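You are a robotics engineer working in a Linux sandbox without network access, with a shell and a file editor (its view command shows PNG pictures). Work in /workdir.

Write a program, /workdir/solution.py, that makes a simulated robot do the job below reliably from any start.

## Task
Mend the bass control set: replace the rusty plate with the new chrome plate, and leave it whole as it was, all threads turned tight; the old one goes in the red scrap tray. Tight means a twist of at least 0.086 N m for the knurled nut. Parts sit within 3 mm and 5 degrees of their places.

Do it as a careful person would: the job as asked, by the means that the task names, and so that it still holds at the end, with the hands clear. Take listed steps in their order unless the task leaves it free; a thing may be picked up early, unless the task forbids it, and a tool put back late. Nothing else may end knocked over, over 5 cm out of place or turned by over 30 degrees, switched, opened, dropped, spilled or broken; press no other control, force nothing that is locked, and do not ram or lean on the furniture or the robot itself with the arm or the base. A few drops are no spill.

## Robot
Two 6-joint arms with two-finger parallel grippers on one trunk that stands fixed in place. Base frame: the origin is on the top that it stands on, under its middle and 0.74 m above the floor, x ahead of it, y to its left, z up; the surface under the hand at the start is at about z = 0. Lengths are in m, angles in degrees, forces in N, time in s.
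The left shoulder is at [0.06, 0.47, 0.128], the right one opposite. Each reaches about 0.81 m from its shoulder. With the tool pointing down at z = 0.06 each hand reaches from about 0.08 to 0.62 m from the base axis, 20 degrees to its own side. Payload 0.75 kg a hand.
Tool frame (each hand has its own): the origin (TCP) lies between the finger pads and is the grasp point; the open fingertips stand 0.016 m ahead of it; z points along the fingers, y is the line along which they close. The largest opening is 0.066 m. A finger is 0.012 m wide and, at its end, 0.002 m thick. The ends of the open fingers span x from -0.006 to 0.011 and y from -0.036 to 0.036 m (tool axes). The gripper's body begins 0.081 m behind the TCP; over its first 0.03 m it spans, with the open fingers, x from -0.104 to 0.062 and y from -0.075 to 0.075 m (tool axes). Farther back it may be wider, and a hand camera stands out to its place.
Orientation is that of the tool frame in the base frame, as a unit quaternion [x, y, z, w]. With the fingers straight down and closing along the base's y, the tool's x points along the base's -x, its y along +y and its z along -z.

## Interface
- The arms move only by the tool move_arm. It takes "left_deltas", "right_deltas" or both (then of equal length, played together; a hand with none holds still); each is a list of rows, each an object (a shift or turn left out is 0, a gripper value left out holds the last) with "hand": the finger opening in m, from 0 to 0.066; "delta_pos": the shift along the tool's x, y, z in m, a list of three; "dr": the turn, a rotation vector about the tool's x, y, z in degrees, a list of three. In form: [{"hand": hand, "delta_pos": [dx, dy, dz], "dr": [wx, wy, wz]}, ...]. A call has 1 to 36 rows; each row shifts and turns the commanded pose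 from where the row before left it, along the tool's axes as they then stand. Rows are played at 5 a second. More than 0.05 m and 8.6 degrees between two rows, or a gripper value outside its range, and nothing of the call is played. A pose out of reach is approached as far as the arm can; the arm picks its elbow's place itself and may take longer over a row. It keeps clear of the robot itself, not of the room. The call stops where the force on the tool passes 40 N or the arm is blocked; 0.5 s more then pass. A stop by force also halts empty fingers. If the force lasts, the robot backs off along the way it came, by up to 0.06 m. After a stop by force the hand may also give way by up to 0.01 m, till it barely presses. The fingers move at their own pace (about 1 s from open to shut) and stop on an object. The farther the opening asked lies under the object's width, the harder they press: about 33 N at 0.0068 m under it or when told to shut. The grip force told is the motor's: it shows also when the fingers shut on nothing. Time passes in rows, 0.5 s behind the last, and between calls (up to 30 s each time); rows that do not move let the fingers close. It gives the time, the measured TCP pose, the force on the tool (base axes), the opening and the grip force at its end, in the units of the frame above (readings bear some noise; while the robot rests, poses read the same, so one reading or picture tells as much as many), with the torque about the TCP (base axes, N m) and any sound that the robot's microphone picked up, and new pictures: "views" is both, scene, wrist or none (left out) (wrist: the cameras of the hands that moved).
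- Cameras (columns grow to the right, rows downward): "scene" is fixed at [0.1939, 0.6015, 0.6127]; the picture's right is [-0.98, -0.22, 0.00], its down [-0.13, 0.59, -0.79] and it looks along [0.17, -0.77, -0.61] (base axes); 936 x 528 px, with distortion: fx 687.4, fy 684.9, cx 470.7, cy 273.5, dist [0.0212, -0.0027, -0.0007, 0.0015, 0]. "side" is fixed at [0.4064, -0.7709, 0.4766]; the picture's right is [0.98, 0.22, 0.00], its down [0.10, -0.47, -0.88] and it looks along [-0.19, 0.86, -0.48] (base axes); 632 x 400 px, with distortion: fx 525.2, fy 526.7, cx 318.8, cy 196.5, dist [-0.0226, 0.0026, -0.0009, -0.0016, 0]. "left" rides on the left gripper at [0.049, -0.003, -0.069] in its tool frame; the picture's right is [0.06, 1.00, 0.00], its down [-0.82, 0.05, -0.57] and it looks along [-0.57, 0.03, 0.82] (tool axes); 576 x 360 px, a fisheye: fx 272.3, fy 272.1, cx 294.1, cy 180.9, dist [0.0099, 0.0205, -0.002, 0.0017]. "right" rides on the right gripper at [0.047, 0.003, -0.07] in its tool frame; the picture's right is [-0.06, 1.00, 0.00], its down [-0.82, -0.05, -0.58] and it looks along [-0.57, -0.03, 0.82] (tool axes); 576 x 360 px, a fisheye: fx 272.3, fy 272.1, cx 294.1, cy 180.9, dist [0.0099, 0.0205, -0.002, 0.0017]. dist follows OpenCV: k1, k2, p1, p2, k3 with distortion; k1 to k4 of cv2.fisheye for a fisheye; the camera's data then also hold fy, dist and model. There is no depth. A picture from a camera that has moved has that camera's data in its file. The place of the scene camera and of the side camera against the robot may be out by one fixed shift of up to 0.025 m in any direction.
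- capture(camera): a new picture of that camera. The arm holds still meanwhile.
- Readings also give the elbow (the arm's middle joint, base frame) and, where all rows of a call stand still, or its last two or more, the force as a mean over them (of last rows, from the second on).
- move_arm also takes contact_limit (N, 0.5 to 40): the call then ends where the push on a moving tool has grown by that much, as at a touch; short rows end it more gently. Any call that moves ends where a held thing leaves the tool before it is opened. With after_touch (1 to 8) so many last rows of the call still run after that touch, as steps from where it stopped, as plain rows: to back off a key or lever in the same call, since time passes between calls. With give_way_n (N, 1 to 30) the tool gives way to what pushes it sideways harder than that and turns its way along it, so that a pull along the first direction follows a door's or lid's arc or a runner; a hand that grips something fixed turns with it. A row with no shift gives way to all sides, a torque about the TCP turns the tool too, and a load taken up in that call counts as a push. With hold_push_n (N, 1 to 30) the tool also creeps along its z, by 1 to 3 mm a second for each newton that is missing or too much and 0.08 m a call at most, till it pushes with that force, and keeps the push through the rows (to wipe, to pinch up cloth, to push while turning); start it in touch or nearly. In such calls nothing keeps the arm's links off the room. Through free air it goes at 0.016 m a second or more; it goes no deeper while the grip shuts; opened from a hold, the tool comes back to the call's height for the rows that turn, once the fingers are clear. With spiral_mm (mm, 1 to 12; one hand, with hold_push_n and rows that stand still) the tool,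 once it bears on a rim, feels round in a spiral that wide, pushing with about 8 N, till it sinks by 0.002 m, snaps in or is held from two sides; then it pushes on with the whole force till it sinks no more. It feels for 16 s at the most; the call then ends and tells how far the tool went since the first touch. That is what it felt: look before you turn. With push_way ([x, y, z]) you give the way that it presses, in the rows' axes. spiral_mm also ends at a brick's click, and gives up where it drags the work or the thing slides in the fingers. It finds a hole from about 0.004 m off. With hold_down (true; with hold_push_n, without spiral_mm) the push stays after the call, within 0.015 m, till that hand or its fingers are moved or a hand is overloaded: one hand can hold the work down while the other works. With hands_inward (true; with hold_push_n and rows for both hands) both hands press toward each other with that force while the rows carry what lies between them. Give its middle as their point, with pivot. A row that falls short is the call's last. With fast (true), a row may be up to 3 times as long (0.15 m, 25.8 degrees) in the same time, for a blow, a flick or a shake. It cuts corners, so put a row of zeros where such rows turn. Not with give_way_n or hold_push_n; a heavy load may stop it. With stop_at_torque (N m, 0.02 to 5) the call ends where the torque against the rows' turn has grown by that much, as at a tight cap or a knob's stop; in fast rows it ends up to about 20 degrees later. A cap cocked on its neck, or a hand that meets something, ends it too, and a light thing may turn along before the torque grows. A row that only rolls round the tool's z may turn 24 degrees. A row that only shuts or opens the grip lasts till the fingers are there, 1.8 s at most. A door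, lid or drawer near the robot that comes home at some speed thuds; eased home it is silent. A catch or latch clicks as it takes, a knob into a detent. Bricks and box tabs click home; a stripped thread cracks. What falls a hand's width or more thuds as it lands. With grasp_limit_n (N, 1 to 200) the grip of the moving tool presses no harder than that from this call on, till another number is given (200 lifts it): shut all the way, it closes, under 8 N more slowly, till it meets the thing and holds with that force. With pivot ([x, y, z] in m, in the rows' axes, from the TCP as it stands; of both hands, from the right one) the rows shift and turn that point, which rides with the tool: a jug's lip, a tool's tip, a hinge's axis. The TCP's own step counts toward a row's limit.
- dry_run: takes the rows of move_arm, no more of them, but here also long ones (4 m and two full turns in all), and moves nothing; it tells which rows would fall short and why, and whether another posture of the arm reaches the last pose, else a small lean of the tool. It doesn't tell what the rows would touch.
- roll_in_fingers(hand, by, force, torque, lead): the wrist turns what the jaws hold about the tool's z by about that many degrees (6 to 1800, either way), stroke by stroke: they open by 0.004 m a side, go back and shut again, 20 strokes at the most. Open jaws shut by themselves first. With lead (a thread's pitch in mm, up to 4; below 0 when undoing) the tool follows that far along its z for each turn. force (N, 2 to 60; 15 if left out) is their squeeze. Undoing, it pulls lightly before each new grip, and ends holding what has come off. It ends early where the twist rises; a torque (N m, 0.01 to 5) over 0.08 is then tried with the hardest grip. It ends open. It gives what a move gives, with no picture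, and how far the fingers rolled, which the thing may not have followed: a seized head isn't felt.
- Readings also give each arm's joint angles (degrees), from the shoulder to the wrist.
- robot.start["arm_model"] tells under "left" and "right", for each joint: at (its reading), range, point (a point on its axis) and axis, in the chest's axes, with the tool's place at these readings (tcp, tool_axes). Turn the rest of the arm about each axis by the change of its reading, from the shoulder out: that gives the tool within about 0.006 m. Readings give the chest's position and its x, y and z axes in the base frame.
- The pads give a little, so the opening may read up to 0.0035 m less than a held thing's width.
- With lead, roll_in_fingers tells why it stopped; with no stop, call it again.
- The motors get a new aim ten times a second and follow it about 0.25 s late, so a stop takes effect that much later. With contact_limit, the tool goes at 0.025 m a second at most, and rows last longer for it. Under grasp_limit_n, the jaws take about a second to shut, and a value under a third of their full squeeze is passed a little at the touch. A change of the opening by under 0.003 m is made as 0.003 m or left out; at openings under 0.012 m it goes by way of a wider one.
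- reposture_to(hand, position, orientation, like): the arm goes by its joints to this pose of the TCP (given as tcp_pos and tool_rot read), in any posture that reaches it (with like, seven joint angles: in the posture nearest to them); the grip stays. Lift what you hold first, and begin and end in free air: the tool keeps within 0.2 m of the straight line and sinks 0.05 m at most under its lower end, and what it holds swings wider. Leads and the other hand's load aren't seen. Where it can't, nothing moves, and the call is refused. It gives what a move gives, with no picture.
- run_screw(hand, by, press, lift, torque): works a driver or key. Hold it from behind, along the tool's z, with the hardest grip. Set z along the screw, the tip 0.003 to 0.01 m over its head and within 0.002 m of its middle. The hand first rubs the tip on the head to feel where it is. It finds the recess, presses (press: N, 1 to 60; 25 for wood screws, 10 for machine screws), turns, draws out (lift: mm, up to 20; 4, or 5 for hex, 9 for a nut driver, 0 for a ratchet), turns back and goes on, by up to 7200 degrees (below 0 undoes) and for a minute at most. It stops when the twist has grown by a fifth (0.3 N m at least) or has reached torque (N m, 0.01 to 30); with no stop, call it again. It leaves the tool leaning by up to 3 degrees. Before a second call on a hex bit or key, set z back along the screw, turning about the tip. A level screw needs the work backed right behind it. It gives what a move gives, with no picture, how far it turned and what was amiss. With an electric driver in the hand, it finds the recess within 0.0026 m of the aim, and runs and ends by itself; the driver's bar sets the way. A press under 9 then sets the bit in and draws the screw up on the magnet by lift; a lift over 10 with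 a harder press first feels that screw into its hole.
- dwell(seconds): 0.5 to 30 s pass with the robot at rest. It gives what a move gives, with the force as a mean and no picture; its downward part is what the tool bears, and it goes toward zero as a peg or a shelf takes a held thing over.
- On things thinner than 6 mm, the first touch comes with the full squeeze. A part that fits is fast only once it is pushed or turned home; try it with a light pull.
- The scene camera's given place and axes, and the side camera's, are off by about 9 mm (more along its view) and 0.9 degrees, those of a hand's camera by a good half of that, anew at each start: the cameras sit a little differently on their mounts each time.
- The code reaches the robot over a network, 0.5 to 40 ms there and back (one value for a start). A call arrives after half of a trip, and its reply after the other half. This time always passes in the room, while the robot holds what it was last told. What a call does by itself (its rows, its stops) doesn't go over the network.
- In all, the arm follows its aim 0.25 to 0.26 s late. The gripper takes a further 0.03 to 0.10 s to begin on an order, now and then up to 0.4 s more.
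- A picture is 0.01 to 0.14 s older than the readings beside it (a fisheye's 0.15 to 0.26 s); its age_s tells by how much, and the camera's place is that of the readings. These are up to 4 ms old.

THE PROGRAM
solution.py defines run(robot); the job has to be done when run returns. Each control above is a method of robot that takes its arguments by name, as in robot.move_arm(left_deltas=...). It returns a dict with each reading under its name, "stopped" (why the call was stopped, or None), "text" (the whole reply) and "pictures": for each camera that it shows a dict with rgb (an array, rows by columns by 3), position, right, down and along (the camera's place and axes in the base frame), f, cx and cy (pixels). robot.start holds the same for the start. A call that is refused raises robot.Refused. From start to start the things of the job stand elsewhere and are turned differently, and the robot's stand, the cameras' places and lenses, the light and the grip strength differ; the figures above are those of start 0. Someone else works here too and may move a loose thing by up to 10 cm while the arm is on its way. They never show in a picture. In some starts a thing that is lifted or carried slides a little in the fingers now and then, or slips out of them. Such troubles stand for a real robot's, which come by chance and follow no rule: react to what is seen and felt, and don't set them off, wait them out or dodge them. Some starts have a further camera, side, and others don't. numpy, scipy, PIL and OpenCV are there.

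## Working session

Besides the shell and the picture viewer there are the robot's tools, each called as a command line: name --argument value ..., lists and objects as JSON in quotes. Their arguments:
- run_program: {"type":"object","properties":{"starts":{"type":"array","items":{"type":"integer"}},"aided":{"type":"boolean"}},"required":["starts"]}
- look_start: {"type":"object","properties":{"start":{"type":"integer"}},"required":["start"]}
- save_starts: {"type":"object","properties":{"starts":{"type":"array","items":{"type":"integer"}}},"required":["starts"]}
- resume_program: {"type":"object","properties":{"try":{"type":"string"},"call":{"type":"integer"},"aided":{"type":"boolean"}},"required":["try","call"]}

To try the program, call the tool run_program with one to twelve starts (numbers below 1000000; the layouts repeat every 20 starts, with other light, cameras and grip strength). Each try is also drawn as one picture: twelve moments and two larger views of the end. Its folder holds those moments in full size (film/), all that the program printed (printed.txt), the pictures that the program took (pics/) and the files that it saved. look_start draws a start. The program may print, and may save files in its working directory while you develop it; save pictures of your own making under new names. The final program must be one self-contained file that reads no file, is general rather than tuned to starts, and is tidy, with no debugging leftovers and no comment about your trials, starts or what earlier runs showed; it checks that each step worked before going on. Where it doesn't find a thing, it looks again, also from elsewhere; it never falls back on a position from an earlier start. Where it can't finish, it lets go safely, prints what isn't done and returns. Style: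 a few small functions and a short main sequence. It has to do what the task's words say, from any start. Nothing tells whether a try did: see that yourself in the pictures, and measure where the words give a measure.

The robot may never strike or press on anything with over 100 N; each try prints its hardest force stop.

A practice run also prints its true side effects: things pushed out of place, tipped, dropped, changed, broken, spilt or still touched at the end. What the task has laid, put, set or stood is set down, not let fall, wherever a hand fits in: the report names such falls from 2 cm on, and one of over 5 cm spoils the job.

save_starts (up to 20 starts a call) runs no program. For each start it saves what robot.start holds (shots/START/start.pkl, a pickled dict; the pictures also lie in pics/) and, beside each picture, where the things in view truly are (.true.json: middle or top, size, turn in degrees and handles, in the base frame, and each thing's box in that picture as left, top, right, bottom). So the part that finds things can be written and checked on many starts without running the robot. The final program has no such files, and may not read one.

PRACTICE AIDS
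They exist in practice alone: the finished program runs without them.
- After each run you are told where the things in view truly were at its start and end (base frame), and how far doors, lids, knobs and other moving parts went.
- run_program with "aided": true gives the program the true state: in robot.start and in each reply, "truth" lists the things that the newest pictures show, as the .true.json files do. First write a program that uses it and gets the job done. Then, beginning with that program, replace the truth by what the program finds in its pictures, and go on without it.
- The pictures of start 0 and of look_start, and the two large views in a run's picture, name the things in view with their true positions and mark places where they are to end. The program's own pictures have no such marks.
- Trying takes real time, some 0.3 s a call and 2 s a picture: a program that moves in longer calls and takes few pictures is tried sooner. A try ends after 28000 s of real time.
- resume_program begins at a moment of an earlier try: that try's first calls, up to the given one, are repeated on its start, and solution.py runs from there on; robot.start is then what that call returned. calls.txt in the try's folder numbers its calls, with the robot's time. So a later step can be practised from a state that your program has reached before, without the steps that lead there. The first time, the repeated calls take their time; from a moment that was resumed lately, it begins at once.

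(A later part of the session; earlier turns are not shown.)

View /workdir/pics/m1.png

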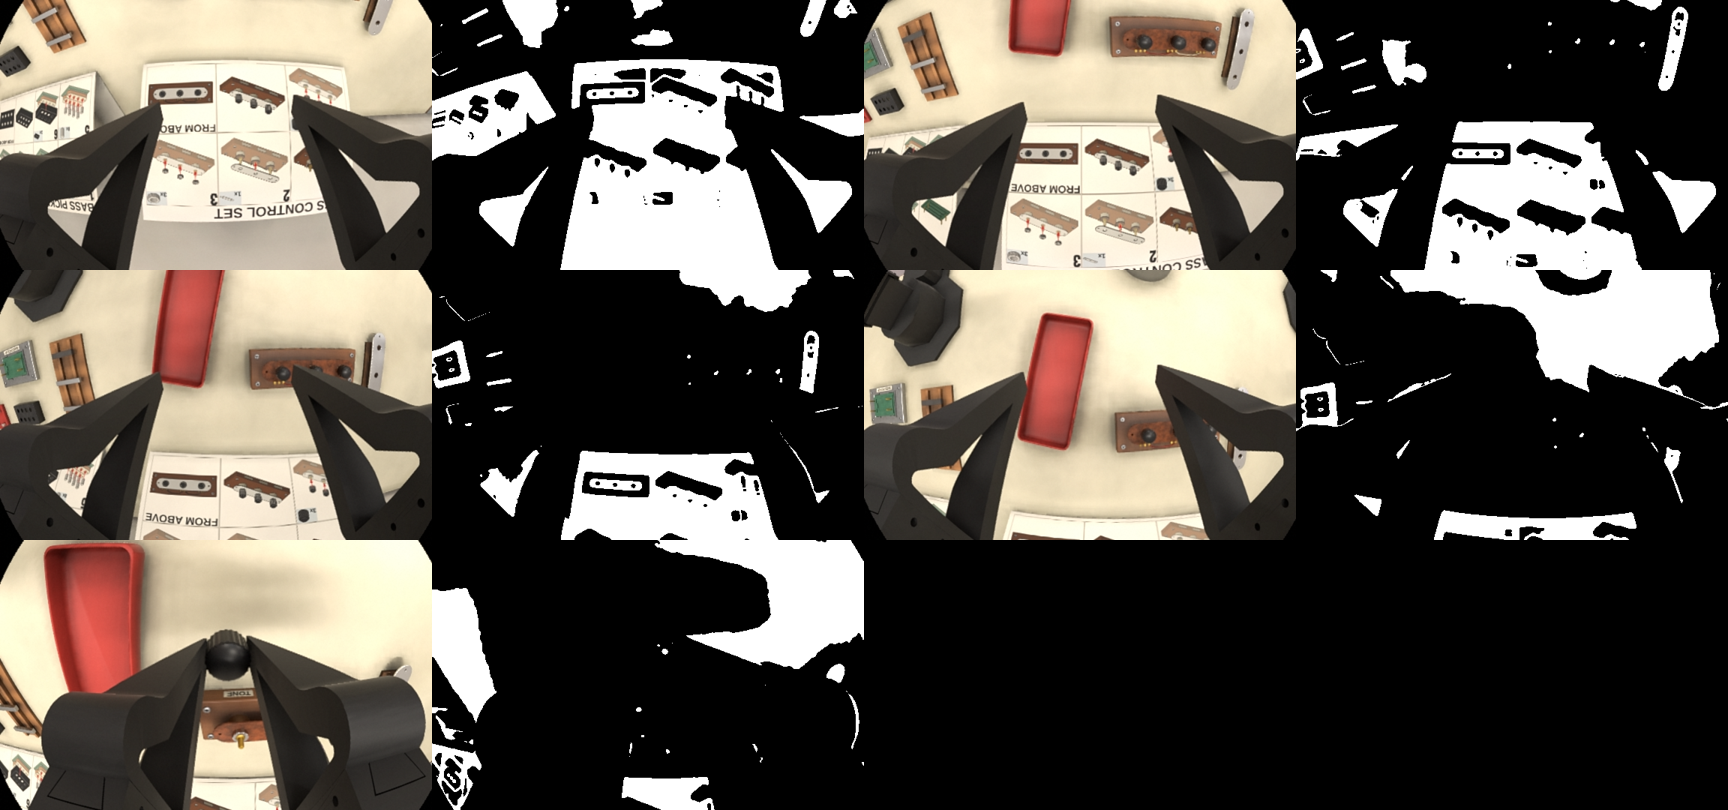

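```bash
cd /workdir; wc -l src/*.py; cat src/a_geom.py
```

```text
  327 src/a_geom.py
  101 src/a_things.py
  282 src/b_arm.py
  196 src/c_bench.py
  476 src/d_job.py
 1382 total
"""Mend the bass control set: swap its rusty plate for the chrome one.

Every fine move is guided by a hand camera. The camera is first placed against the fingers that it
sees; the wooden base of the set, which is screwed to the table, then tells where the hand truly is.
"""
from collections import namedtuple
from contextlib import suppress

import cv2
import numpy as np
from scipy.ndimage import gaussian_filter, gaussian_filter1d, map_coordinates
from scipy.spatial.transform import Rotation

MM = 0.001
UP = np.array([0.0, 0.0, 1.0])
DOWN = np.diag([-1.0, 1.0, -1.0])
TIP = 0.016               # from the TCP to the fingertips
GRIP_X = 0.003            # where along the tool's x a part is held

# Sizes of the set. Heights are above the table; the base's frame has y along the row of pots.
BASE_HALF = np.array([0.032, 0.0953])
BASE_TOP = 0.0178
SCREWS = np.array([[x, y, 0.021] for x in (-0.0222, 0.0222) for y in (-0.0855, 0.0855)])
POT_PITCH = 0.052
PLATE_HALF = np.array([0.016, 0.080])
PLATE_TOP = 0.036
THREAD_TOP = 0.041        # of a nut's foot, where its thread takes
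THREAD_TURN = 2250        # degrees from there to the plate
SHAFT_TOP = 0.056
KNOB_FOOT = 0.044
KNOB_TOP = 0.062

# Edges of the finger on the +y side, from its inner face: outer ridge, tip, far side of the pad.
FINGER = MM * np.array([[[4.9, 1.97, 16], [12.56, 18.48, -22]],
                        [[4.9, 0, 16], [-4.9, 0, 16]],
                        [[-4.9, -0.05, 16], [-28.95, 6.71, -50]]])
PAD_X = 0.0037


class Trouble(Exception):
    """A step did not work."""


# ---------------------------------------------------------------- geometry

def turn(vector):
    """Rotation matrix of a rotation vector in degrees."""
    return Rotation.from_rotvec(np.asarray(vector, float), degrees=True).as_matrix()


def turn_vector(matrix):
    return Rotation.from_matrix(matrix).as_rotvec(degrees=True)


def yawed(angle):
    return turn(angle * UP)


def wrapped(angle):
    return (angle + 180) % 360 - 180


def norm(vectors):
    return np.linalg.norm(vectors, axis=-1)


def grid(*ranges):
    return np.stack(np.meshgrid(*ranges), -1).reshape(-1, len(ranges))


class Frame:
    """A place and three axes."""

    def __init__(self, position, axes):
        self.position, self.axes = np.array(position, float), np.array(axes, float)

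    @property
    def yaw(self):
        """How far its y is turned from the y of the outer frame, seen from above."""
        return np.degrees(np.arctan2(-self.axes[0, 1], self.axes[1, 1]))

    def outer(self, points):
        return np.asarray(points) @ self.axes.T + self.position

    def inner(self, points):
        return (np.asarray(points) - self.position) @ self.axes

    def __matmul__(self, other):
        return Frame(self.outer(other.position), self.axes @ other.axes)

    def inverse(self):
        return Frame(-self.position @ self.axes, self.axes.T)

    def nudged(self, change):
        """Shifted by change[:3] and turned about its own origin by change[3:], in the outer axes."""
        return Frame(self.position + change[:3], turn(change[3:]) @ self.axes)

    def beyond(self, other):
        """The change that nudges another frame to this one."""
        return np.r_[self.position - other.position, turn_vector(self.axes @ other.axes.T)]


def raised(frame, height):
    return Frame(frame.position + height * UP, frame.axes)


def spun(frame, angle):
    """The frame turned about its own z."""
    return Frame(frame.position, frame.axes @ yawed(angle))


def levelled(frame, z):
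    """The frame set flat at height z."""
    return Frame(np.r_[frame.position[:2], z], yawed(frame.yaw))


def outline(points, along, out):
    """Edge samples, each with a neighbour along the edge and one on its brighter side."""
    points = np.asarray(points, float)
    return np.stack([points, points + 1e-5 * np.asarray(along), points + 1e-5 * np.asarray(out)])


def line(start, end, out, count, span=(0.04, 0.96)):
    start, end = np.asarray(start, float), np.asarray(end, float)
    return outline(start + np.linspace(*span, count)[:, None] * (end - start), end - start, out)


def arc(centre, radius, count, middle=0.0, width=360.0, out=1):
    angles = np.radians(middle + width * ((np.arange(count) + 0.5) / count - 0.5))
    spokes = np.c_[np.cos(angles), np.sin(angles), np.zeros(count)]
    return outline(np.asarray(centre) + radius * spokes, np.cross(UP, spokes), out * spokes)


def joined(outlines):
    return np.concatenate(outlines, axis=1)


# ---------------------------------------------------------------- pictures

def sample(image, pixels):
    return map_coordinates(image, [pixels[..., 1], pixels[..., 0]], order=1, mode="nearest")


class Picture:
    """A hand camera's picture, its colours divided by those of the table, and sorted into layers.

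    tool is where the hand was, mount the camera's frame in it, held the half size of what it carried.
    """

    def __init__(self, shot, tool, mount, opening, held, tint=None):
        self.tool, self.mount, self.opening, self.held = tool, mount, opening, held
        self.focal = np.array([shot["f"], shot["fy"]])
        self.centre = np.array([shot["cx"], shot["cy"]])
        self.series = np.r_[shot["dist"][::-1], 1.0]
        rgb = shot["rgb"].astype(np.float32)
        self.size = np.array(rgb.shape[1::-1])
        some = rgb[::4, ::4].reshape(-1, 3)
        bright = some[some[:, 1] > 0.7 * np.percentile(some[:, 1], 90)]
        self.tint = np.median(bright / bright[:, 1:2], axis=0) if tint is None else tint
        rgb /= self.tint * np.median(bright[:, 1])
        self.grey = gaussian_filter(rgb[..., 1:].mean(axis=2), 0.4)
        sharp = gaussian_filter(rgb, (0.6, 0.6, 0)) + 0.03
        self.light = np.log(sharp[..., 0] + 0.05)
        self.blue = np.clip(np.log(sharp[..., 2] / sharp[..., 0]) / 0.16, -1.5, 1.2)
        self.metal = np.clip(2.5 * self.blue - 0.5, 0, 1)
        bluer = np.float32(self.blue + 0.5 - cv2.medianBlur(np.uint8(100 * np.clip(self.blue + 0.5, 0, 2)), 91) / 100)
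        peak = np.maximum(cv2.dilate(cv2.blur(bluer, (2, 2)), np.ones((15, 15))), 0.5)
        self.ring = np.clip(3 * bluer / peak - 0.65, 0, 1)
        red, green, blue = np.moveaxis(gaussian_filter(rgb, (1, 1, 0)) + 0.01, 2, 0)
        self.red = np.float32((red > 1.85 * green) & (blue > 0.88 * green) & (red > 0.2))
        self.wood = np.float32((red > 1.14 * green) & (red > 1.2 * blue) & (red > 0.14)) * (1 - self.red)
        matt = cv2.morphologyEx(green, cv2.MORPH_OPEN, cv2.getStructuringElement(cv2.MORPH_ELLIPSE, (13, 13)))
        self.rust = gaussian_filter(self.wood, 0.8)
        self.black = np.float32((matt < 0.4) & (red < 1.14 * green))
        self.table = np.float32((green > 0.35) & (abs(gaussian_filter(self.blue, 1.5) + 0.2) < 0.45))

    def project(self, points):
        """Pixels of points given in the camera's frame."""
        radius = np.hypot(points[..., 0], points[..., 1]) + 1e-12
        angle = np.arctan2(radius, points[..., 2])
        scale = angle * np.polyval(self.series, angle ** 2) / radius
        return points[..., :2] * scale[..., None] * self.focal + self.centre

    def shows(self, pixels, margin=4):
        inside = ((pixels > margin) & (pixels < self.size - 1 - margin)).all(axis=-1)
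        return inside & (norm(pixels - self.centre) < 1.07 * self.focal[0] - margin)

    def clear(self, points):
        """Which points, given in the tool's frame, neither the fingers nor their load hide."""
        eye = self.mount.position
        x, y, _ = np.moveaxis(eye + (points - eye) * (TIP - eye[2]) / np.maximum(points[..., 2:] - eye[2], 1e-3), -1, 0)
        outward = abs(y) - self.opening / 2
        behind_finger = (outward > -0.0015) & (x < np.maximum(0.011 - 0.2 * outward, -0.002))
        behind_load = (x < GRIP_X + 1.3 * self.held[1]) & (abs(y) < 1.15 * self.held[0])
        return ~behind_finger & ~behind_load


def edge_normals(pixels):
    along, out = pixels[1] - pixels[0], pixels[2] - pixels[0]
    normals = np.c_[-along[:, 1], along[:, 0]] / (norm(along)[:, None] + 1e-30)
    return normals * np.sign((normals * out).sum(axis=1))[:, None]


def find_edges(image, pixels, normals, reach):
    """The steepest rise within reach along each normal: its pixel and its height."""
    steps = np.arange(-reach - 2, reach + 2.01, 0.25)
    profile = sample(image, pixels[:, None] + steps[:, None] * normals[:, None])
    rise = 8 * gaussian_filter1d(profile, 2.5, axis=1, order=1, mode="nearest")
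    best = 8 + rise[:, 8:-8].argmax(axis=1)
    before, peak, after = (rise[np.arange(len(best)), best + k] for k in (-1, 0, 1))
    fine = np.clip(0.5 * (before - after) / (before - 2 * peak + after - 1e-9), -1, 1)
    is_peak = (peak >= before) & (peak >= after)
    return pixels + (steps[best] + 0.25 * fine)[:, None] * normals, peak * is_peak


def fit_edges(draw, detect, start, spread, reaches):
    """Fit a model's numbers so that its outline lies on the edges of a picture.

    draw(numbers) gives the outline's pixels, detect(pixels, normals, reach) the edges found there and
    which of them count; spread is how far from zero each number is expected to lie.
    Returns the numbers and which samples ended on an edge.
    """
    numbers, spread = np.array(start, float), np.asarray(spread, float)
    for reach in reaches:
        pixels = draw(numbers)
        normals = edge_normals(pixels)
        found, good = detect(pixels[0], normals, reach)
        slopes = np.stack([((draw(numbers + step)[0] - pixels[0]) * normals).sum(axis=1)
                           for step in np.diag(1e-3 * spread)], axis=1) / 1e-3
        misses = ((found - pixels[0]) * normals).sum(axis=1)
        change = np.zeros(len(numbers))
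        for scale in reach * np.array([1.0, 0.6, 0.4, 0.25, 0.25, 0.25]):
            weights = good / (1 + ((misses - slopes @ change) / scale) ** 2) ** 2 / max(0.25 * reach, 0.6) ** 2
            change = np.linalg.solve(slopes.T @ (weights[:, None] * slopes) + np.eye(len(numbers)),
                                     slopes.T @ (weights * misses) - numbers / spread)
        numbers = numbers + change * spread
    return numbers, good & (abs(misses - slopes @ change) < 0.8)


def finger_outline(opening):
    one = joined([line(*FINGER[0], (1, 1, 1), 14, (0.06, 0.8)), line(*FINGER[1], (0, -1, 0.3), 6, (0.2, 0.8)),
                  line(*FINGER[2], (-0.3, -1, 0), 18, (0.04, 0.8))]) + [PAD_X, opening / 2, 0]
    return joined([one, one * [1, -1, 1]])


def fit_mount(mount, pictures):
    """The camera's frame in the tool's, from pictures of the fingers; and the share of edges met."""
    edges = [finger_outline(picture.opening) for picture in pictures]
    shifts = grid(*3 * [np.arange(-18, 18.1, 1.5) * MM])
    scores = 0
    for picture, edge in zip(pictures, edges):
        edge = edge[:, edge[0, :, 2] > 0]
        dark = gaussian_filter((picture.grey < 0.4).astype(float), 2.5)
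        normals = edge_normals(picture.project(mount.inner(edge)))
        pixels = picture.project(mount.inner(edge[0] - shifts[:, None]))
        scores = scores + (sample(dark, pixels - 4 * normals) - sample(dark, pixels + 4 * normals)).mean(axis=1)

    def draw(change):
        return joined([picture.project(mount.nudged(change).inner(edge)) for picture, edge in zip(pictures, edges)])

    def detect(pixels, normals, reach):
        parts = zip(pictures, np.split(pixels, len(pictures)), np.split(normals, len(pictures)))
        found, rise = map(np.concatenate, zip(*(find_edges(picture.grey, p, n, reach) for picture, p, n in parts)))
        return found, (rise > 0.1) & pictures[0].shows(found)

    change, met = fit_edges(draw, detect, np.r_[shifts[scores.argmax()], 0, 0, 0], 3 * [0.008] + 3 * [0.45],
                            (16, 10, 6, 3, 2, 2))
    return mount.nudged(change), met.mean()


def base_outline(eye):
    """What a camera at eye, in the base's frame, sees of its edges and screws; and which are screws."""
    (x, y), rims = BASE_HALF, []
    for side in (-1, 1):
        z = 0 if side * eye[0] > x else BASE_TOP
        long_edge = line([side * x, -y, z], [side * x, y, z], (side, 0, 0), 48)
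        beside_label = (abs((long_edge[0, :, 1] / POT_PITCH + 0.5) % 1 - 0.5) > 0.36) | (abs(long_edge[0, :, 1]) > 0.072)
        rims.append(long_edge[:, beside_label | (side > 0)])
        z = 0 if side * eye[1] > y else BASE_TOP
        rims.append(line([-x, side * y, z], [x, side * y, z], (0, side, 0), 16, (0.07, 0.93)))
    rims = joined(rims)
    edges = joined([rims] + [arc(screw, 0.0035, 12, out=-1) for screw in SCREWS])
    sight = eye - edges[0]
    hidden = np.zeros(edges.shape[1], bool)
    for z in np.linspace(PLATE_TOP - 0.002, KNOB_TOP, 6):
        at = edges[0] + sight * ((z - edges[0, :, 2]) / sight[:, 2])[:, None]
        if z < PLATE_TOP:
            nearest, radius = np.clip(at[:, 1], -0.064, 0.064), PLATE_HALF[0]
        else:
            nearest, radius = POT_PITCH * np.clip(np.round(at[:, 1] / POT_PITCH), -1, 1), 0.010
        hidden |= np.hypot(at[:, 0], at[:, 1] - nearest) < radius + 0.0015
    return edges[:, ~hidden], (np.arange(len(hidden)) >= rims.shape[1])[~hidden]


def fit_base(picture, base, shift, tilt):
    """Correct a picture's tool frame, which is good to about shift (m) and tilt (degrees).

    Returns the frame and how many samples met the long edges, the ends and the screws.
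    """
    tool, mount = base.inverse() @ picture.tool, picture.mount
    camera = tool @ mount
    edges, screw = base_outline(camera.position)
    wide = 3 * shift + 3 * np.radians(tilt) * tool.position[2]
    start = np.zeros(6)
    if wide > 0.004:
        steps = np.linspace(-wide, wide, 25)
        shifts = grid(steps, steps, np.linspace(-2 * shift, 2 * shift, 7))
        rims = edges[:, ~screw]
        normals = edge_normals(picture.project(camera.inner(rims)))
        pixels = picture.project(camera.inner(rims[0] - shifts[:, None]))
        wood = gaussian_filter(picture.wood, 1.2)
        scores = sample(wood, pixels - 3 * normals) * np.clip(sample(picture.grey, pixels + 3 * normals), 0, 0.7)
        start[:3] = shifts[(scores * (1 - sample(wood, pixels + 3 * normals))).sum(axis=1).argmax()]

    def detect(pixels, normals, reach):
        found, rise = find_edges(picture.grey, pixels, normals, reach)
        on_wood = sample(picture.wood, found - 2.5 * normals) > 0.5
        seen = picture.shows(found) & picture.clear(tool.nudged(change).inner(edges[0]))
        return found, (rise > 0.07) & on_wood & seen & ((reach < 5) | ~screw)

    change = start
    for reaches in ((8, 6, 4), (4, 3, 2, 2)):
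        edges, screw = base_outline((tool.nudged(change) @ mount).position)
        change, met = fit_edges(lambda c: picture.project((tool.nudged(c) @ mount).inner(edges)), detect, change,
                                3 * [shift] + 3 * [tilt], reaches)
    end = abs(edges[0, :, 1]) > BASE_HALF[1] - 1e-4
    return base @ tool.nudged(change), np.array([(met & ~screw & ~end).sum(), (met & end).sum(), (met & screw).sum()])
```

```bash
cd /workdir; cat src/a_things.py
```

```text
# ---------------------------------------------------------------- loose things

# How a thing looks from above: the picture layer that it shows in, the height of that face, its half size, the
# radius of its corners, the width of the border that differs from it, the least score of a true match, its holes
# along y and the levels that it may lie at.
Kind = namedtuple("Kind", "name layer height half corner border least holes levels", defaults=(0.42, (), (0,)))
BASE = Kind("control set", "wood", 0.015, BASE_HALF, 0.003, 0.015)
TRAY = Kind("scrap tray", "red", 0.024, (0.0425, 0.105), 0.012, 0.015)
RUSTY = Kind("rusty plate", "wood", 0.002, PLATE_HALF, 0.016, 0.008, levels=(0, 0.009, 0.018))
CHROME = Kind("chrome plate", "metal", 0.002, PLATE_HALF, 0.016, 0.012,
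              holes=(-POT_PITCH, 0, POT_PITCH), levels=(0.018, 0.009, 0))
NUT = Kind("nut", "ring", 0.006, (0.0083, 0.0083), 0.0083, 0.004, least=0.33, holes=(0,))
KNOB = Kind("knob", "black", 0.010, (0.010, 0.010), 0.010, 0.007, least=0.48)


def plan_view(pictures, layer, points):
    """Per point: 1 where the last picture that sees it shows the layer, -1 where not, 0 if none sees it."""
    field = 0
    for picture in pictures:
        local = picture.tool.inner(points)
        pixels = picture.project(picture.mount.inner(local))
        seen = picture.shows(pixels) & picture.clear(local)
        field = np.where(seen, 2 * sample(getattr(picture, layer), pixels) - 1, field)
    return np.float32(field)


def outside(kind, points):
    """How far points in a thing's own frame lie outside its outline, seen from above."""
    beyond = abs(points[..., :2]) - kind.half + kind.corner
    return norm(np.maximum(beyond, 0)) + np.minimum(beyond.max(axis=-1), 0) - kind.corner


def matches(pictures, kind, level, near, radius, avoid):
    """For each turn of a thing that lies at that level: its frame where it fits the pictures best, and a score."""
    cell, face = 0.0008 if kind.half[1] < 0.02 else 0.002, level + kind.height
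    reach = int((norm(kind.half) + kind.border) / cell) + 1
    steps = cell * np.arange(-reach - int(radius / cell), reach + int(radius / cell) + 1)
    points = grid(steps + near.position[0], steps + near.position[1], [face]).reshape(len(steps), -1, 3)
    field = plan_view(pictures, kind.layer, points)
    seen, least_seen = np.float32(field != 0), 0.3 if np.any(pictures[0].held) else 0.7
    pale, around = np.float32(plan_view(pictures, "metal", points) > 0), 2 * (int(0.1 / cell),)
    on_leaflet = cv2.blur(pale, around) > 0.55 * cv2.blur(seen, around)
    allowed = np.uint8((norm(points[..., :2] - near.position[:2]) <= radius) & ~on_leaflet)
    for eye in ((picture.tool @ picture.mount).position for picture in pictures):
        for point in avoid:
            behind = eye + (point - eye) * (eye[2] - face) / (eye[2] - point[2])
            cv2.circle(allowed, np.int32((behind - points[0, 0])[:2] / cell).tolist(), int(0.014 / cell), 0, -1)
    steps = cell * np.arange(-reach, reach + 1)
    for yaw in near.yaw + (np.arange(-90, 90, 3) if kind.half[0] != kind.half[1] else np.zeros(1)):
        local = grid(steps, steps, [0]).reshape(len(steps), -1, 3) @ yawed(yaw)
        distance = outside(kind, local)
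        to_hole = np.min([norm(local - [0, y, 0]) for y in kind.holes] + [np.ones_like(distance)], axis=0)
        zones = [(1, (distance < 0) & (to_hole > 0.0052)), (-1, (distance > cell) & (distance < kind.border)),
                 (-1, to_hole < 0.004)]
        shares = [(sign, zone / zone.sum()) for sign, zone in zones if zone.any()]
        means = [sign * cv2.filter2D(field, -1, share) / np.maximum(cv2.filter2D(seen, -1, share), least_seen)
                 for sign, share in shares]
        scores = np.where(allowed, (np.min(means, axis=0) + np.mean(means[:2], axis=0)) / 2, -1)
        yield Frame(points.reshape(-1, 3)[scores.argmax()] - kind.height * UP, yawed(yaw)), scores.max()


def find(pictures, kind, near, radius, avoid=()):
    """The best match of a kind within radius of a frame: the frame of its foot, and a score up to 1.

    What shows in line with one of the points to avoid does not count.
    """
    return max((match for level in kind.levels for match in matches(pictures, kind, level, near, radius, avoid)),
               key=lambda match: match[1])


def knob_outline(eye):
    """The foot of a knob on the side of a camera at eye, and the rim of its dome on the other."""
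    bearing = np.degrees(np.arctan2(eye[1], eye[0]))
    return joined([arc([0, 0, 0], 0.0098, 14, bearing, 100), arc([0, 0, 0.0135], 0.0098, 22, bearing + 180, 160)])


def nut_outline():
    return joined([arc([0, 0, 0.006], 0.0083, 24, out=-1), arc([0, 0, 0.006], 0.005, 24)])


def plate_outline(holes=(-1, 0, 1)):
    x, y = PLATE_HALF[0], PLATE_HALF[1] - PLATE_HALF[0]
    sides = [line([side * x, -y, 0.002], [side * x, y, 0.002], (-side, 0, 0), 24) for side in (-1, 1)]
    ends = [arc([0, side * y, 0.002], x, 10, 90 * side, 180, -1) for side in (-1, 1)]
    return joined(sides + ends + [arc([0, k * POT_PITCH, 0.002], 0.0048, 16) for k in holes])


def fit_outline(picture, layer, camera, thing, edges, spread, reaches=(8, 5, 3, 2, 2)):
    """Correct a thing's frame by its outline. Returns it and the share of the visible samples met."""
    def draw(change):
        pixels = picture.project(camera.inner(thing.nudged(change[:6]).outer(edges)))
        return pixels + change[6] * edge_normals(pixels)

    def detect(pixels, normals, reach):
        found, rise = find_edges(layer, pixels, normals, reach)
        return found, (rise > 0.18) & picture.shows(found)

    change, met = fit_edges(draw, detect, np.zeros(7), np.r_[spread, 0.5], reaches)
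    return thing.nudged(change[:6]), met.sum() / max(picture.shows(draw(change)[0]).sum(), 1)
```

```bash
cd /workdir; cat src/b_arm.py src/c_bench.py
```

```text
# ---------------------------------------------------------------- arms

WRIST = 0.2               # from the TCP back to the wrist joint
REACH = 0.592             # from the shoulder to the wrist, with the elbow still bent
CRUISE = 0.102            # TCP height at which a carried part clears the set
JOINT_STIFFNESS = 245.0   # N m / rad


def over(frame):
    return raised(frame, max(CRUISE - frame.position[2], 0))


def rolled(tool, angle):
    """A tool frame turned about the axis of the held part; clockwise from above is positive."""
    pivot = Frame([GRIP_X, 0, 0], np.eye(3))
    return spun(tool @ pivot, angle) @ pivot.inverse()


def rows_along(path, stride, swing=8):
    rows = []
    for start, end in zip(path, path[1:]):
        spin = turn_vector(start.axes.T @ end.axes)
        count = int(max(norm(end.position - start.position) / stride, norm(spin) / swing)) + 1
        shift = start.inner(end.position) / count
        rows += [{"delta_pos": (shift @ turn(spin * k / count)).tolist(), "dr": (spin / count).tolist()}
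                 for k in range(count)]
    return rows


class Arm:
    """One arm: what it was told (aim), what its motors read (read) and where it truly is (tool)."""

    def __init__(self, robot, side):
        self.robot, self.side = robot, side
        self.sign = 1 if side == "left" else -1
        self.shoulder = np.array([0.06, 0.47 * self.sign, 0.128])
        self.note(robot.start)
        self.aim = self.read
        self.sag = np.zeros(6)                        # from the aim to the reading, at rest
        self.error = np.zeros(6)                      # from the reading to the true frame ...
        self.twist = Frame(np.zeros(3), np.eye(3))    # ... and the last joint's own part of that
        self.drag = 4.0                               # the force that friction shows on the way down
        self.held = self.load = None                  # the part that it carries, and its frame in the tool's
        self.tint, self.views = None, []
        shot = robot.start["pictures"][side]
        axes = Rotation.from_matrix(np.c_[shot["right"], shot["down"], shot["along"]]).as_matrix()
        self.mount = self.read.inverse() @ Frame(shot["position"], axes)

    def note(self, reply):
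        self.reply = reply
        self.read = Frame(self["tcp_pos"], Rotation.from_quat(self["tool_rot"]).as_matrix())

    def __getitem__(self, reading):
        return self.reply[f"{self.side}_{reading}"]

    @property
    def tool(self):
        return self.true(self.read)

    def true(self, read):
        return read.nudged(self.error) @ self.twist

    def aim_for(self, goal):
        return (goal @ self.twist.inverse()).nudged(-self.error).nudged(-self.sag)

    def correct(self, tool):
        """Learn that the hand is truly at this frame."""
        tilt = Rotation.align_vectors(tool.axes[:, 2], self.read.axes[:, 2])[0]
        self.error = np.r_[tool.position - self.read.position, tilt.as_rotvec(degrees=True)]
        self.twist = self.read.nudged(self.error).inverse() @ tool

    def grip_at(self, thing):
        """The hand's frame that has its load at that frame."""
        return thing @ self.load.inverse()

    def stretch(self, goal):
        """How far the wrist would be from the shoulder."""
        return norm(goal.outer([0, 0, -WRIST]) - self.shoulder)

    def within_reach(self, goal):
        """The goal, drawn toward the shoulder as far as it has to be."""
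        inward = (self.shoulder - goal.position) * [1, 1, 0]
        while self.stretch(goal) > REACH:
            goal = Frame(goal.position + 0.02 * inward, goal.axes)
        return goal

    def bearing(self, frame):
        outward = frame.outer([0, 0, -WRIST]) - self.shoulder
        return np.degrees(np.arctan2(outward[1], outward[0]))

    def wrist_turn(self, frame):
        """The angle that the last joint takes for a frame that points about downward."""
        return wrapped(frame.yaw - self.bearing(frame))

    def route(self, goal):
        """The aims that lead to a true frame, turning the hand the way round that the wrist allows."""
        end = self.aim_for(goal)
        swing = self.wrist_turn(end) + self.bearing(end) - self.wrist_turn(self.aim) - self.bearing(self.aim)
        midway = Frame((self.aim.position + end.position) / 2, yawed(swing / 2) @ self.aim.axes)
        return [self.aim, midway, end] if abs(swing) > 60 else [self.aim, end]

    def reaches(self, goal, margin=0.0):
        """Whether the hand can come down on a frame from above, with that margin toward the trunk."""
        if self.stretch(over(goal)) > REACH or abs(self.wrist_turn(goal)) > 150:
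            return False
        goal = Frame(goal.position - margin * goal.position * [1, 1, 0] / norm(goal.position[:2]), goal.axes)
        rows = rows_along(self.route(over(goal)) + [self.aim_for(goal)], stride=1, swing=180)
        verdict = self.robot.dry_run(**{self.side + "_deltas": rows})["text"]
        return "short" not in verdict

    def play(self, rows, aim, **options):
        """Play rows that end at aim. Tells whether they were all played."""
        for first in range(0, len(rows), 36):
            self.note(self.robot.move_arm(**{self.side + "_deltas": rows[first:first + 36]}, **options))
            whole = not self.reply["stopped"] and "short" not in self.reply["text"]
            if not whole:
                break
        self.aim = aim if whole else self.read.nudged(-self.sag)
        if self.held and ("left the tool" in self.reply["text"] or self["gripper_width"] < self.held.kind.half[0]):
            part, self.held = self.held, None
            part.fell_at(self.tool @ self.load)
            raise Trouble(f"the {part.kind.name} slipped out of the fingers")
        return whole

    def steer(self, aim, stride=0.015):
        """Lead the aim along a straight line to a new one."""
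        return self.play(rows_along([self.aim, aim], stride), aim)

    def shift(self, vector):
        return self.steer(self.aim.nudged(np.r_[vector, 0, 0, 0]))

    def move(self, goal):
        path = self.route(goal)
        return self.play(rows_along(path, stride=0.03), path[-1])

    def rise(self):
        if self.tool.position[2] < CRUISE - 0.005:
            self.shift((CRUISE + 0.012 - self.tool.position[2]) * UP)

    def travel(self, goal):
        """Go over everything to the point above a goal, arriving from above."""
        self.rise()
        self.move(raised(over(goal), 0.012))
        self.steer(raised(self.aim, -0.012), stride=0.004)
        self.learn_sag(0.3)

    def learn_sag(self, rate):
        self.sag += rate * (self.read.beyond(self.aim) - self.sag)

    def fingers(self, opening):
        self.held = None
        self.play([{"hand": opening}, {}, {}], self.aim)

    def grasp(self, kind):
        """Shut the fingers. Tells whether they closed on something as wide as that kind."""
        self.fingers(0)
        return self.grips(kind)

    def grips(self, kind):
        return -0.0045 < self["gripper_width"] - 2 * kind.half[0] < 0.002

    def let_go(self, opening):
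        self.relax()
        self.fingers(opening)
        self.glide(raised(self.tool, 0.02))
        self.rise()

    def roll(self, angle):
        count = int(abs(angle) / 23) + 1
        return self.play([{"dr": [0, 0, angle / count]}] * count, rolled(self.aim, angle), pivot=[GRIP_X, 0, 0])

    def relax(self):
        """Take the strain out of shoulder and elbow, so that the hand neither presses nor drifts."""
        for _ in range(2):
            self.note(self.robot.dwell(seconds=0.6))
            wrist = self.read.outer([0, 0, -WRIST])
            axis = np.cross(UP, wrist - self.shoulder)
            change = np.zeros(6)
            for joint in (self.shoulder, self["elbow"]):
                spin = axis * (axis @ np.cross(wrist - joint, self["mean force"])) / (axis @ axis) / JOINT_STIFFNESS
                change += np.r_[np.cross(spin, self.read.position - joint), np.degrees(spin)]
            self.steer(self.aim.nudged(change))

    def glide(self, goal, push=6.0, step=0.0025):
        """Go straight up or down to a true frame in short steps, steering sideways by the readings.

        The joints keep sliding one way, so their friction does not upset the steering. On the way up
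        it steers only lightly, as a shaft may still guide the hand.
        Tells whether the goal's height was reached before the hand pushed or pulled that hard.
        """
        way = np.sign(goal.position[2] - self.tool.position[2])
        limit, steered = self.drag + push, np.zeros(2)
        for _ in range(80):
            miss = goal.beyond(self.tool)
            if way * miss[2] < 0.0009:
                return True
            rise = way * np.clip(abs(miss[2]), 0.001, step * (2 if abs(miss[2]) > 0.02 else 1))
            sideways = np.clip(0.6 * miss[:2] - 0.5 * steered * (way > 0), -abs(rise), abs(rise))
            steered += sideways
            change = np.r_[sideways, rise, 0, 0, np.clip(0.5 * miss[5], -0.6, 0.6) * (way < 0)]
            if not self.steer(self.aim.nudged(change)) or -way * self["wrist_force"][2] > limit:
                break
            if way < 0 and miss[2] < -0.01:
                self.drag += 0.15 * np.clip(self["wrist_force"][2] - self.drag, -1, 1)
                self.learn_sag(0.15)
        return False

    def descend(self, goal, within):
        """Glide down to a true frame, and again from higher up while the hand ends too far beside it."""
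        for _ in range(4):
            if self.tool.position[2] < goal.position[2] + 0.01:
                self.shift((goal.position[2] + 0.026 - self.tool.position[2]) * UP)
            if not self.glide(goal):
                return False
            if norm(goal.beyond(self.tool)[:2]) < within:
                break
        return True

    def touch(self, goal, push=3.5):
        """Come down on something that is expected at a true frame. Returns how much higher it was met."""
        if self.tool.position[2] < goal.position[2] + 0.006 or self.glide(raised(goal, 0.005)):
            self.glide(raised(goal, -0.007), push, step=0.0015)
        return self.tool.position[2] - goal.position[2]

    def skim(self, goal, clearance):
        """Feel for the surface that the fingertips meet at goal, learn its height, and rest just clear of it."""
        above = self.touch(goal)
        if above < 0.009:
            self.error[2] -= above
        reached = above < 0.004 and self.descend(raised(goal, clearance), within=0.0011)
        self.relax()
        return reached

    def press(self, height, push):
        """Go down unsteered, so that a taper can centre the hand: to a height, a push or a snap."""
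        for _ in range(40):
            self.shift(-0.0012 * UP)
            if self.tool.position[2] < height or self["wrist_force"][2] > self.drag + push or "snap" in self.reply["text"]:
                return

    def align(self, goal):
        """One correction of the hand's turn and of its place in plan."""
        change = goal.beyond(self.tool)
        change[2] = -0.003
        self.steer(self.aim.nudged(change))

    def picture(self):
        self.note(self.robot.dwell(seconds=0.5))
        shot = self.robot.capture(camera=self.side)["pictures"][self.side]
        held = self.held.kind.half if self.held else (0, 0)
        return Picture(shot, self.tool, self.mount, self["gripper_width"], held, self.tint)

    def retire(self):
        """Go to the arm's own side, out of the other's way."""
        self.travel(Frame([0.25, 0.38 * self.sign, 0.2], DOWN))

    def calibrate(self):
        """Place the camera against the fingers, with the bare table behind them."""
        for x, y, pitch in ((0.25, 0.25, 20), (0.22, 0.38, 25), (0.3, 0.15, 30)):
            self.move(Frame([x, y * self.sign, 0.22], turn([0, pitch, 0]) @ DOWN))
            pictures = []
            for opening in (0.025, 0.066):
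                self.fingers(opening)
                pictures.append(self.picture())
            mount, met = fit_mount(self.mount, pictures)
            if met > 0.65:
                self.mount, self.tint = mount, pictures[-1].tint
                return
        raise Trouble(f"the {self.side} camera does not show the fingers")

    def look_around(self, eye):
        """Pictures of the table with the camera at one place high above it, each with the hand's reading."""
        views = []
        self.travel(self.within_reach(Frame(eye - 0.08 * UP, DOWN)))
        for pitch in (-24, -6, 12, 30):
            axes = turn([0, pitch, 0]) @ DOWN
            self.move(self.within_reach(Frame(eye - axes @ self.mount.position, axes)))
            views.append((self.picture(), self.read))
        self.move(self.within_reach(Frame(eye - 0.08 * UP, DOWN)))
        return views


# ---------------------------------------------------------------- finding the way on the bench

SMALL_OPENING = 0.034


class Part:
    """A part of the job: its seat on the set, and where it was last known to lie when off it."""

    def __init__(self, kind, seat, place=None):
        self.kind, self.seat, self.place = kind, seat, place
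        self.over_seat = False                        # whether it may have fallen back on its shaft
        self.wound, self.twists = THREAD_TURN, []     # of a nut: degrees on its thread, and torques felt

    def fell_at(self, frame):
        self.place = levelled(frame, 0)
        self.over_seat = norm((frame.position - self.seat.position)[:2]) < 0.02


class Bench:
    """Both arms, the frames of the set's base and of the tray, and the parts."""

    def __init__(self, robot):
        self.arms = [Arm(robot, "left"), Arm(robot, "right")]
        self.arm, self.base, self.tray = self.arms[1], None, None
        self.knobs, self.nuts, self.rusty, self.chrome = [], [], None, None

    def use(self, arm):
        """Make an arm the one at work, once the other is out of its way."""
        if self.arm is not arm:
            self.arm.retire()
        self.arm = arm
        return arm

    def nearest_arm(self, place):
        return self.use(min(self.arms, key=lambda arm: norm(place.position - arm.shoulder)))

    def taken(self, but):
        """Where the knobs and nuts are, but for one."""
        return [part.place or part.seat for part in self.knobs + self.nuts if part is not but]

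    def lookalikes(self, part):
        """Points where there is something else that may look like a knob or nut."""
        along = grid([0], np.linspace(*POT_PITCH * np.array([-1.5, 1.5]), 13), [0])
        return [*(place.outer(part.kind.height * UP) for place in self.taken(but=part)), *self.base.outer(SCREWS),
                *self.base.outer(along + PLATE_TOP * UP), *(self.chrome.place or self.chrome.seat).outer(along)]


def small_load(depth=0.0, lean=0):
    """A knob's or nut's frame in the tool's, its foot that far below the fingertips of a hand that leans."""
    axes = (turn([0, lean, 0]) @ DOWN).T
    return Frame([GRIP_X, 0, TIP] - (depth + FINGER[1, 0, 0] * abs(axes[0, 2])) * axes[:, 2], axes)


def upright_grip(thing):
    return thing @ small_load().inverse()


def plate_load(lean):
    """A plate's frame in the tool's, held across its middle by a hand that leans along it."""
    axes = (yawed(90) @ turn([0, lean, 0]) @ DOWN).T
    return Frame([GRIP_X, 0, TIP - 0.008] - axes @ (0.001 * UP), axes)


def sight(arm, base, lost=False):
    """Learn from a picture of the set where the hand truly is. Returns the picture."""
    picture = arm.picture()
    for wide in (True,) if lost else (False, True):
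        if wide:
            picture.tool = base @ find([picture], BASE, base, 0.08)[0].inverse() @ picture.tool
            picture.tool = fit_base(picture, base, 0.008, 4)[0]
        tool, (long_edges, ends, screws) = fit_base(picture, base, 0.004, 1.5)
        if long_edges + screws / 2 >= 14 and ends + screws >= 10:
            arm.correct(tool)
            picture.tool = tool
            return picture
    raise Trouble("the set does not show where it should")


def lookout(arm, base, aside=0.0):
    """Where the hand's camera has the whole set before it."""
    return arm.within_reach(Frame(base.outer([-0.01, aside * arm.sign, 0.14]), base.axes @ DOWN))


def measure_base(arm, base):
    """The base's frame, from two sightings between which the hand goes a known way."""
    seen, read = [], []
    for aside in (0.1, 0.0):
        arm.travel(lookout(arm, base, aside))
        sight(arm, base, lost=True)
        seen.append(arm.tool)
        read.append(arm.read.position)
    ways = np.array([read[1] - read[0], seen[1].position - seen[0].position])
    angles = np.degrees(np.arctan2(ways[:, 1], ways[:, 0]))
    axes = yawed(wrapped(angles[0] - angles[1]))
    change = Frame((read[1] - axes @ seen[1].position) * [1, 1, 0], axes)
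    arm.correct(change @ seen[1])
    return change @ base


def best_match(bench, kind, near):
    """A large thing's frame from either arm's first look around, or else from a new search."""
    thing, score = max((find(arm.views, kind, near, 0.4) for arm in bench.arms), key=lambda match: match[1])
    return thing if score > kind.least else search(bench.arm, kind, near)


def survey(bench):
    """Find the set, the tray and the new plate, and tie both hands to the set."""
    views = {}
    for arm in bench.arms:
        arm.calibrate()
        arm.retire()
    for arm in bench.arms:
        views[arm] = bench.use(arm).look_around(np.array([0.25, 0.12 * arm.sign, 0.33]))
        arm.views = [picture for picture, _ in views[arm]]
    base = best_match(bench, BASE, Frame([0.3, 0, 0], np.eye(3)))
    first = bench.nearest_arm(base)
    base = bench.base = measure_base(first, base)
    for arm in sorted(bench.arms, key=lambda arm: arm is not first):
        if arm is not first:
            bench.use(arm).travel(lookout(arm, base))
            sight(arm, base, lost=True)
        for picture, read in views[arm]:
            picture.tool = arm.true(read)
    pots = [Frame(base.outer([0, k * POT_PITCH, 0]), base.axes) for k in (-1, 0, 1)]
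    bench.knobs = [Part(KNOB, raised(pot, KNOB_FOOT)) for pot in pots]
    bench.nuts = [Part(NUT, raised(pot, PLATE_TOP)) for pot in pots]
    bench.rusty = Part(RUSTY, raised(base, PLATE_TOP - 0.002))
    bench.chrome = Part(CHROME, bench.rusty.seat, best_match(bench, CHROME, base))
    bench.tray = best_match(bench, TRAY, base)


def search(arm, kind, near, avoid=()):
    """Look for a thing that is not where it was: from above that place, then from all round it."""
    for x, y, radius in ((0, 0, 0.14), (-0.06, 0.1, 0.3), (-0.06, -0.1, 0.3), (0, 0.2 * arm.sign, 0.45)):
        eye = np.r_[np.clip(near.position[0] + x, 0.2, 0.3), near.position[1] + y, 0.27]
        thing, score = find([picture for picture, _ in arm.look_around(eye)], kind, near, radius, avoid)
        if score > kind.least:
            return thing
    raise Trouble(f"the {kind.name} was not found")


def hover(arm, kind, thing, grip, avoid=()):
    """Bring the hand over a loose thing, wherever it is by now; grip(thing) is the hand's frame at it."""
    known, searched = thing, False
    for _ in range(7):
        arm.travel(grip(thing))
        seen, score = find([arm.picture()], kind, thing, 0.03, avoid)
        if score < kind.least:
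            avoid = [*avoid, thing.outer(kind.height * UP)] if searched else avoid
            seen, searched = search(arm, kind, known, avoid), True
        elif norm((seen.position - thing.position)[:2]) < 0.008 and abs(wrapped(seen.yaw - thing.yaw)) < 7:
            return seen
        thing = seen
    raise Trouble(f"the hand did not get over the {kind.name}")


def facing(arm, goal, yaw):
    """How far the last joint has to roll a hand at goal to give it that yaw."""
    return arm.wrist_turn(goal) - wrapped(yaw - arm.bearing(goal))


def approach(bench, goal):
    """Bring the hand truly over a goal on the set, which it sights while facing it. Returns the picture."""
    arm = bench.arm
    swing = facing(arm, goal, bench.base.yaw)
    for _ in range(3):
        arm.travel(raised(over(rolled(goal, swing)), PLATE_HALF[1] * norm(goal.axes[:2, 2])))
        before = arm.tool
        picture = sight(arm, bench.base)
        change = arm.tool.beyond(before)
        if norm(change[:3]) < 0.003 and norm(change[3:]) < 1.5:
            break
    if abs(swing) > 10:
        arm.roll(-swing)
    arm.align(goal)
    return picture


def free_spots(bench, part):
    """Places on the bare table which the arm at work reaches, the nearest to a part's seat first."""
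    arm, base = bench.arm, bench.base
    steps = np.arange(-0.3, 0.3, 0.004)
    points = base.outer(grid(steps, steps, [0])).reshape(len(steps), -1, 3)
    bare = cv2.medianBlur(np.uint8(plan_view(arm.views, "table", points) > 0), 3)
    room = 0.004 * cv2.distanceTransform(bare, cv2.DIST_L2, 5)
    spots = points[(room > 0.04) & (points[..., 0] < base.position[0])]
    for place in bench.taken(but=part):
        spots = spots[norm(spots[:, :2] - place.position[:2]) > 0.044]
    while len(spots):
        spot = Frame(spots[norm(spots - part.seat.position).argmin()], base.axes)
        goals = arm.grip_at(spot), upright_grip(spot)
        if all(arm.reaches(goal, margin=0.018) for goal in goals):
            yield spot
        spots = spots[norm(spots - spot.position) > 0.015]
```

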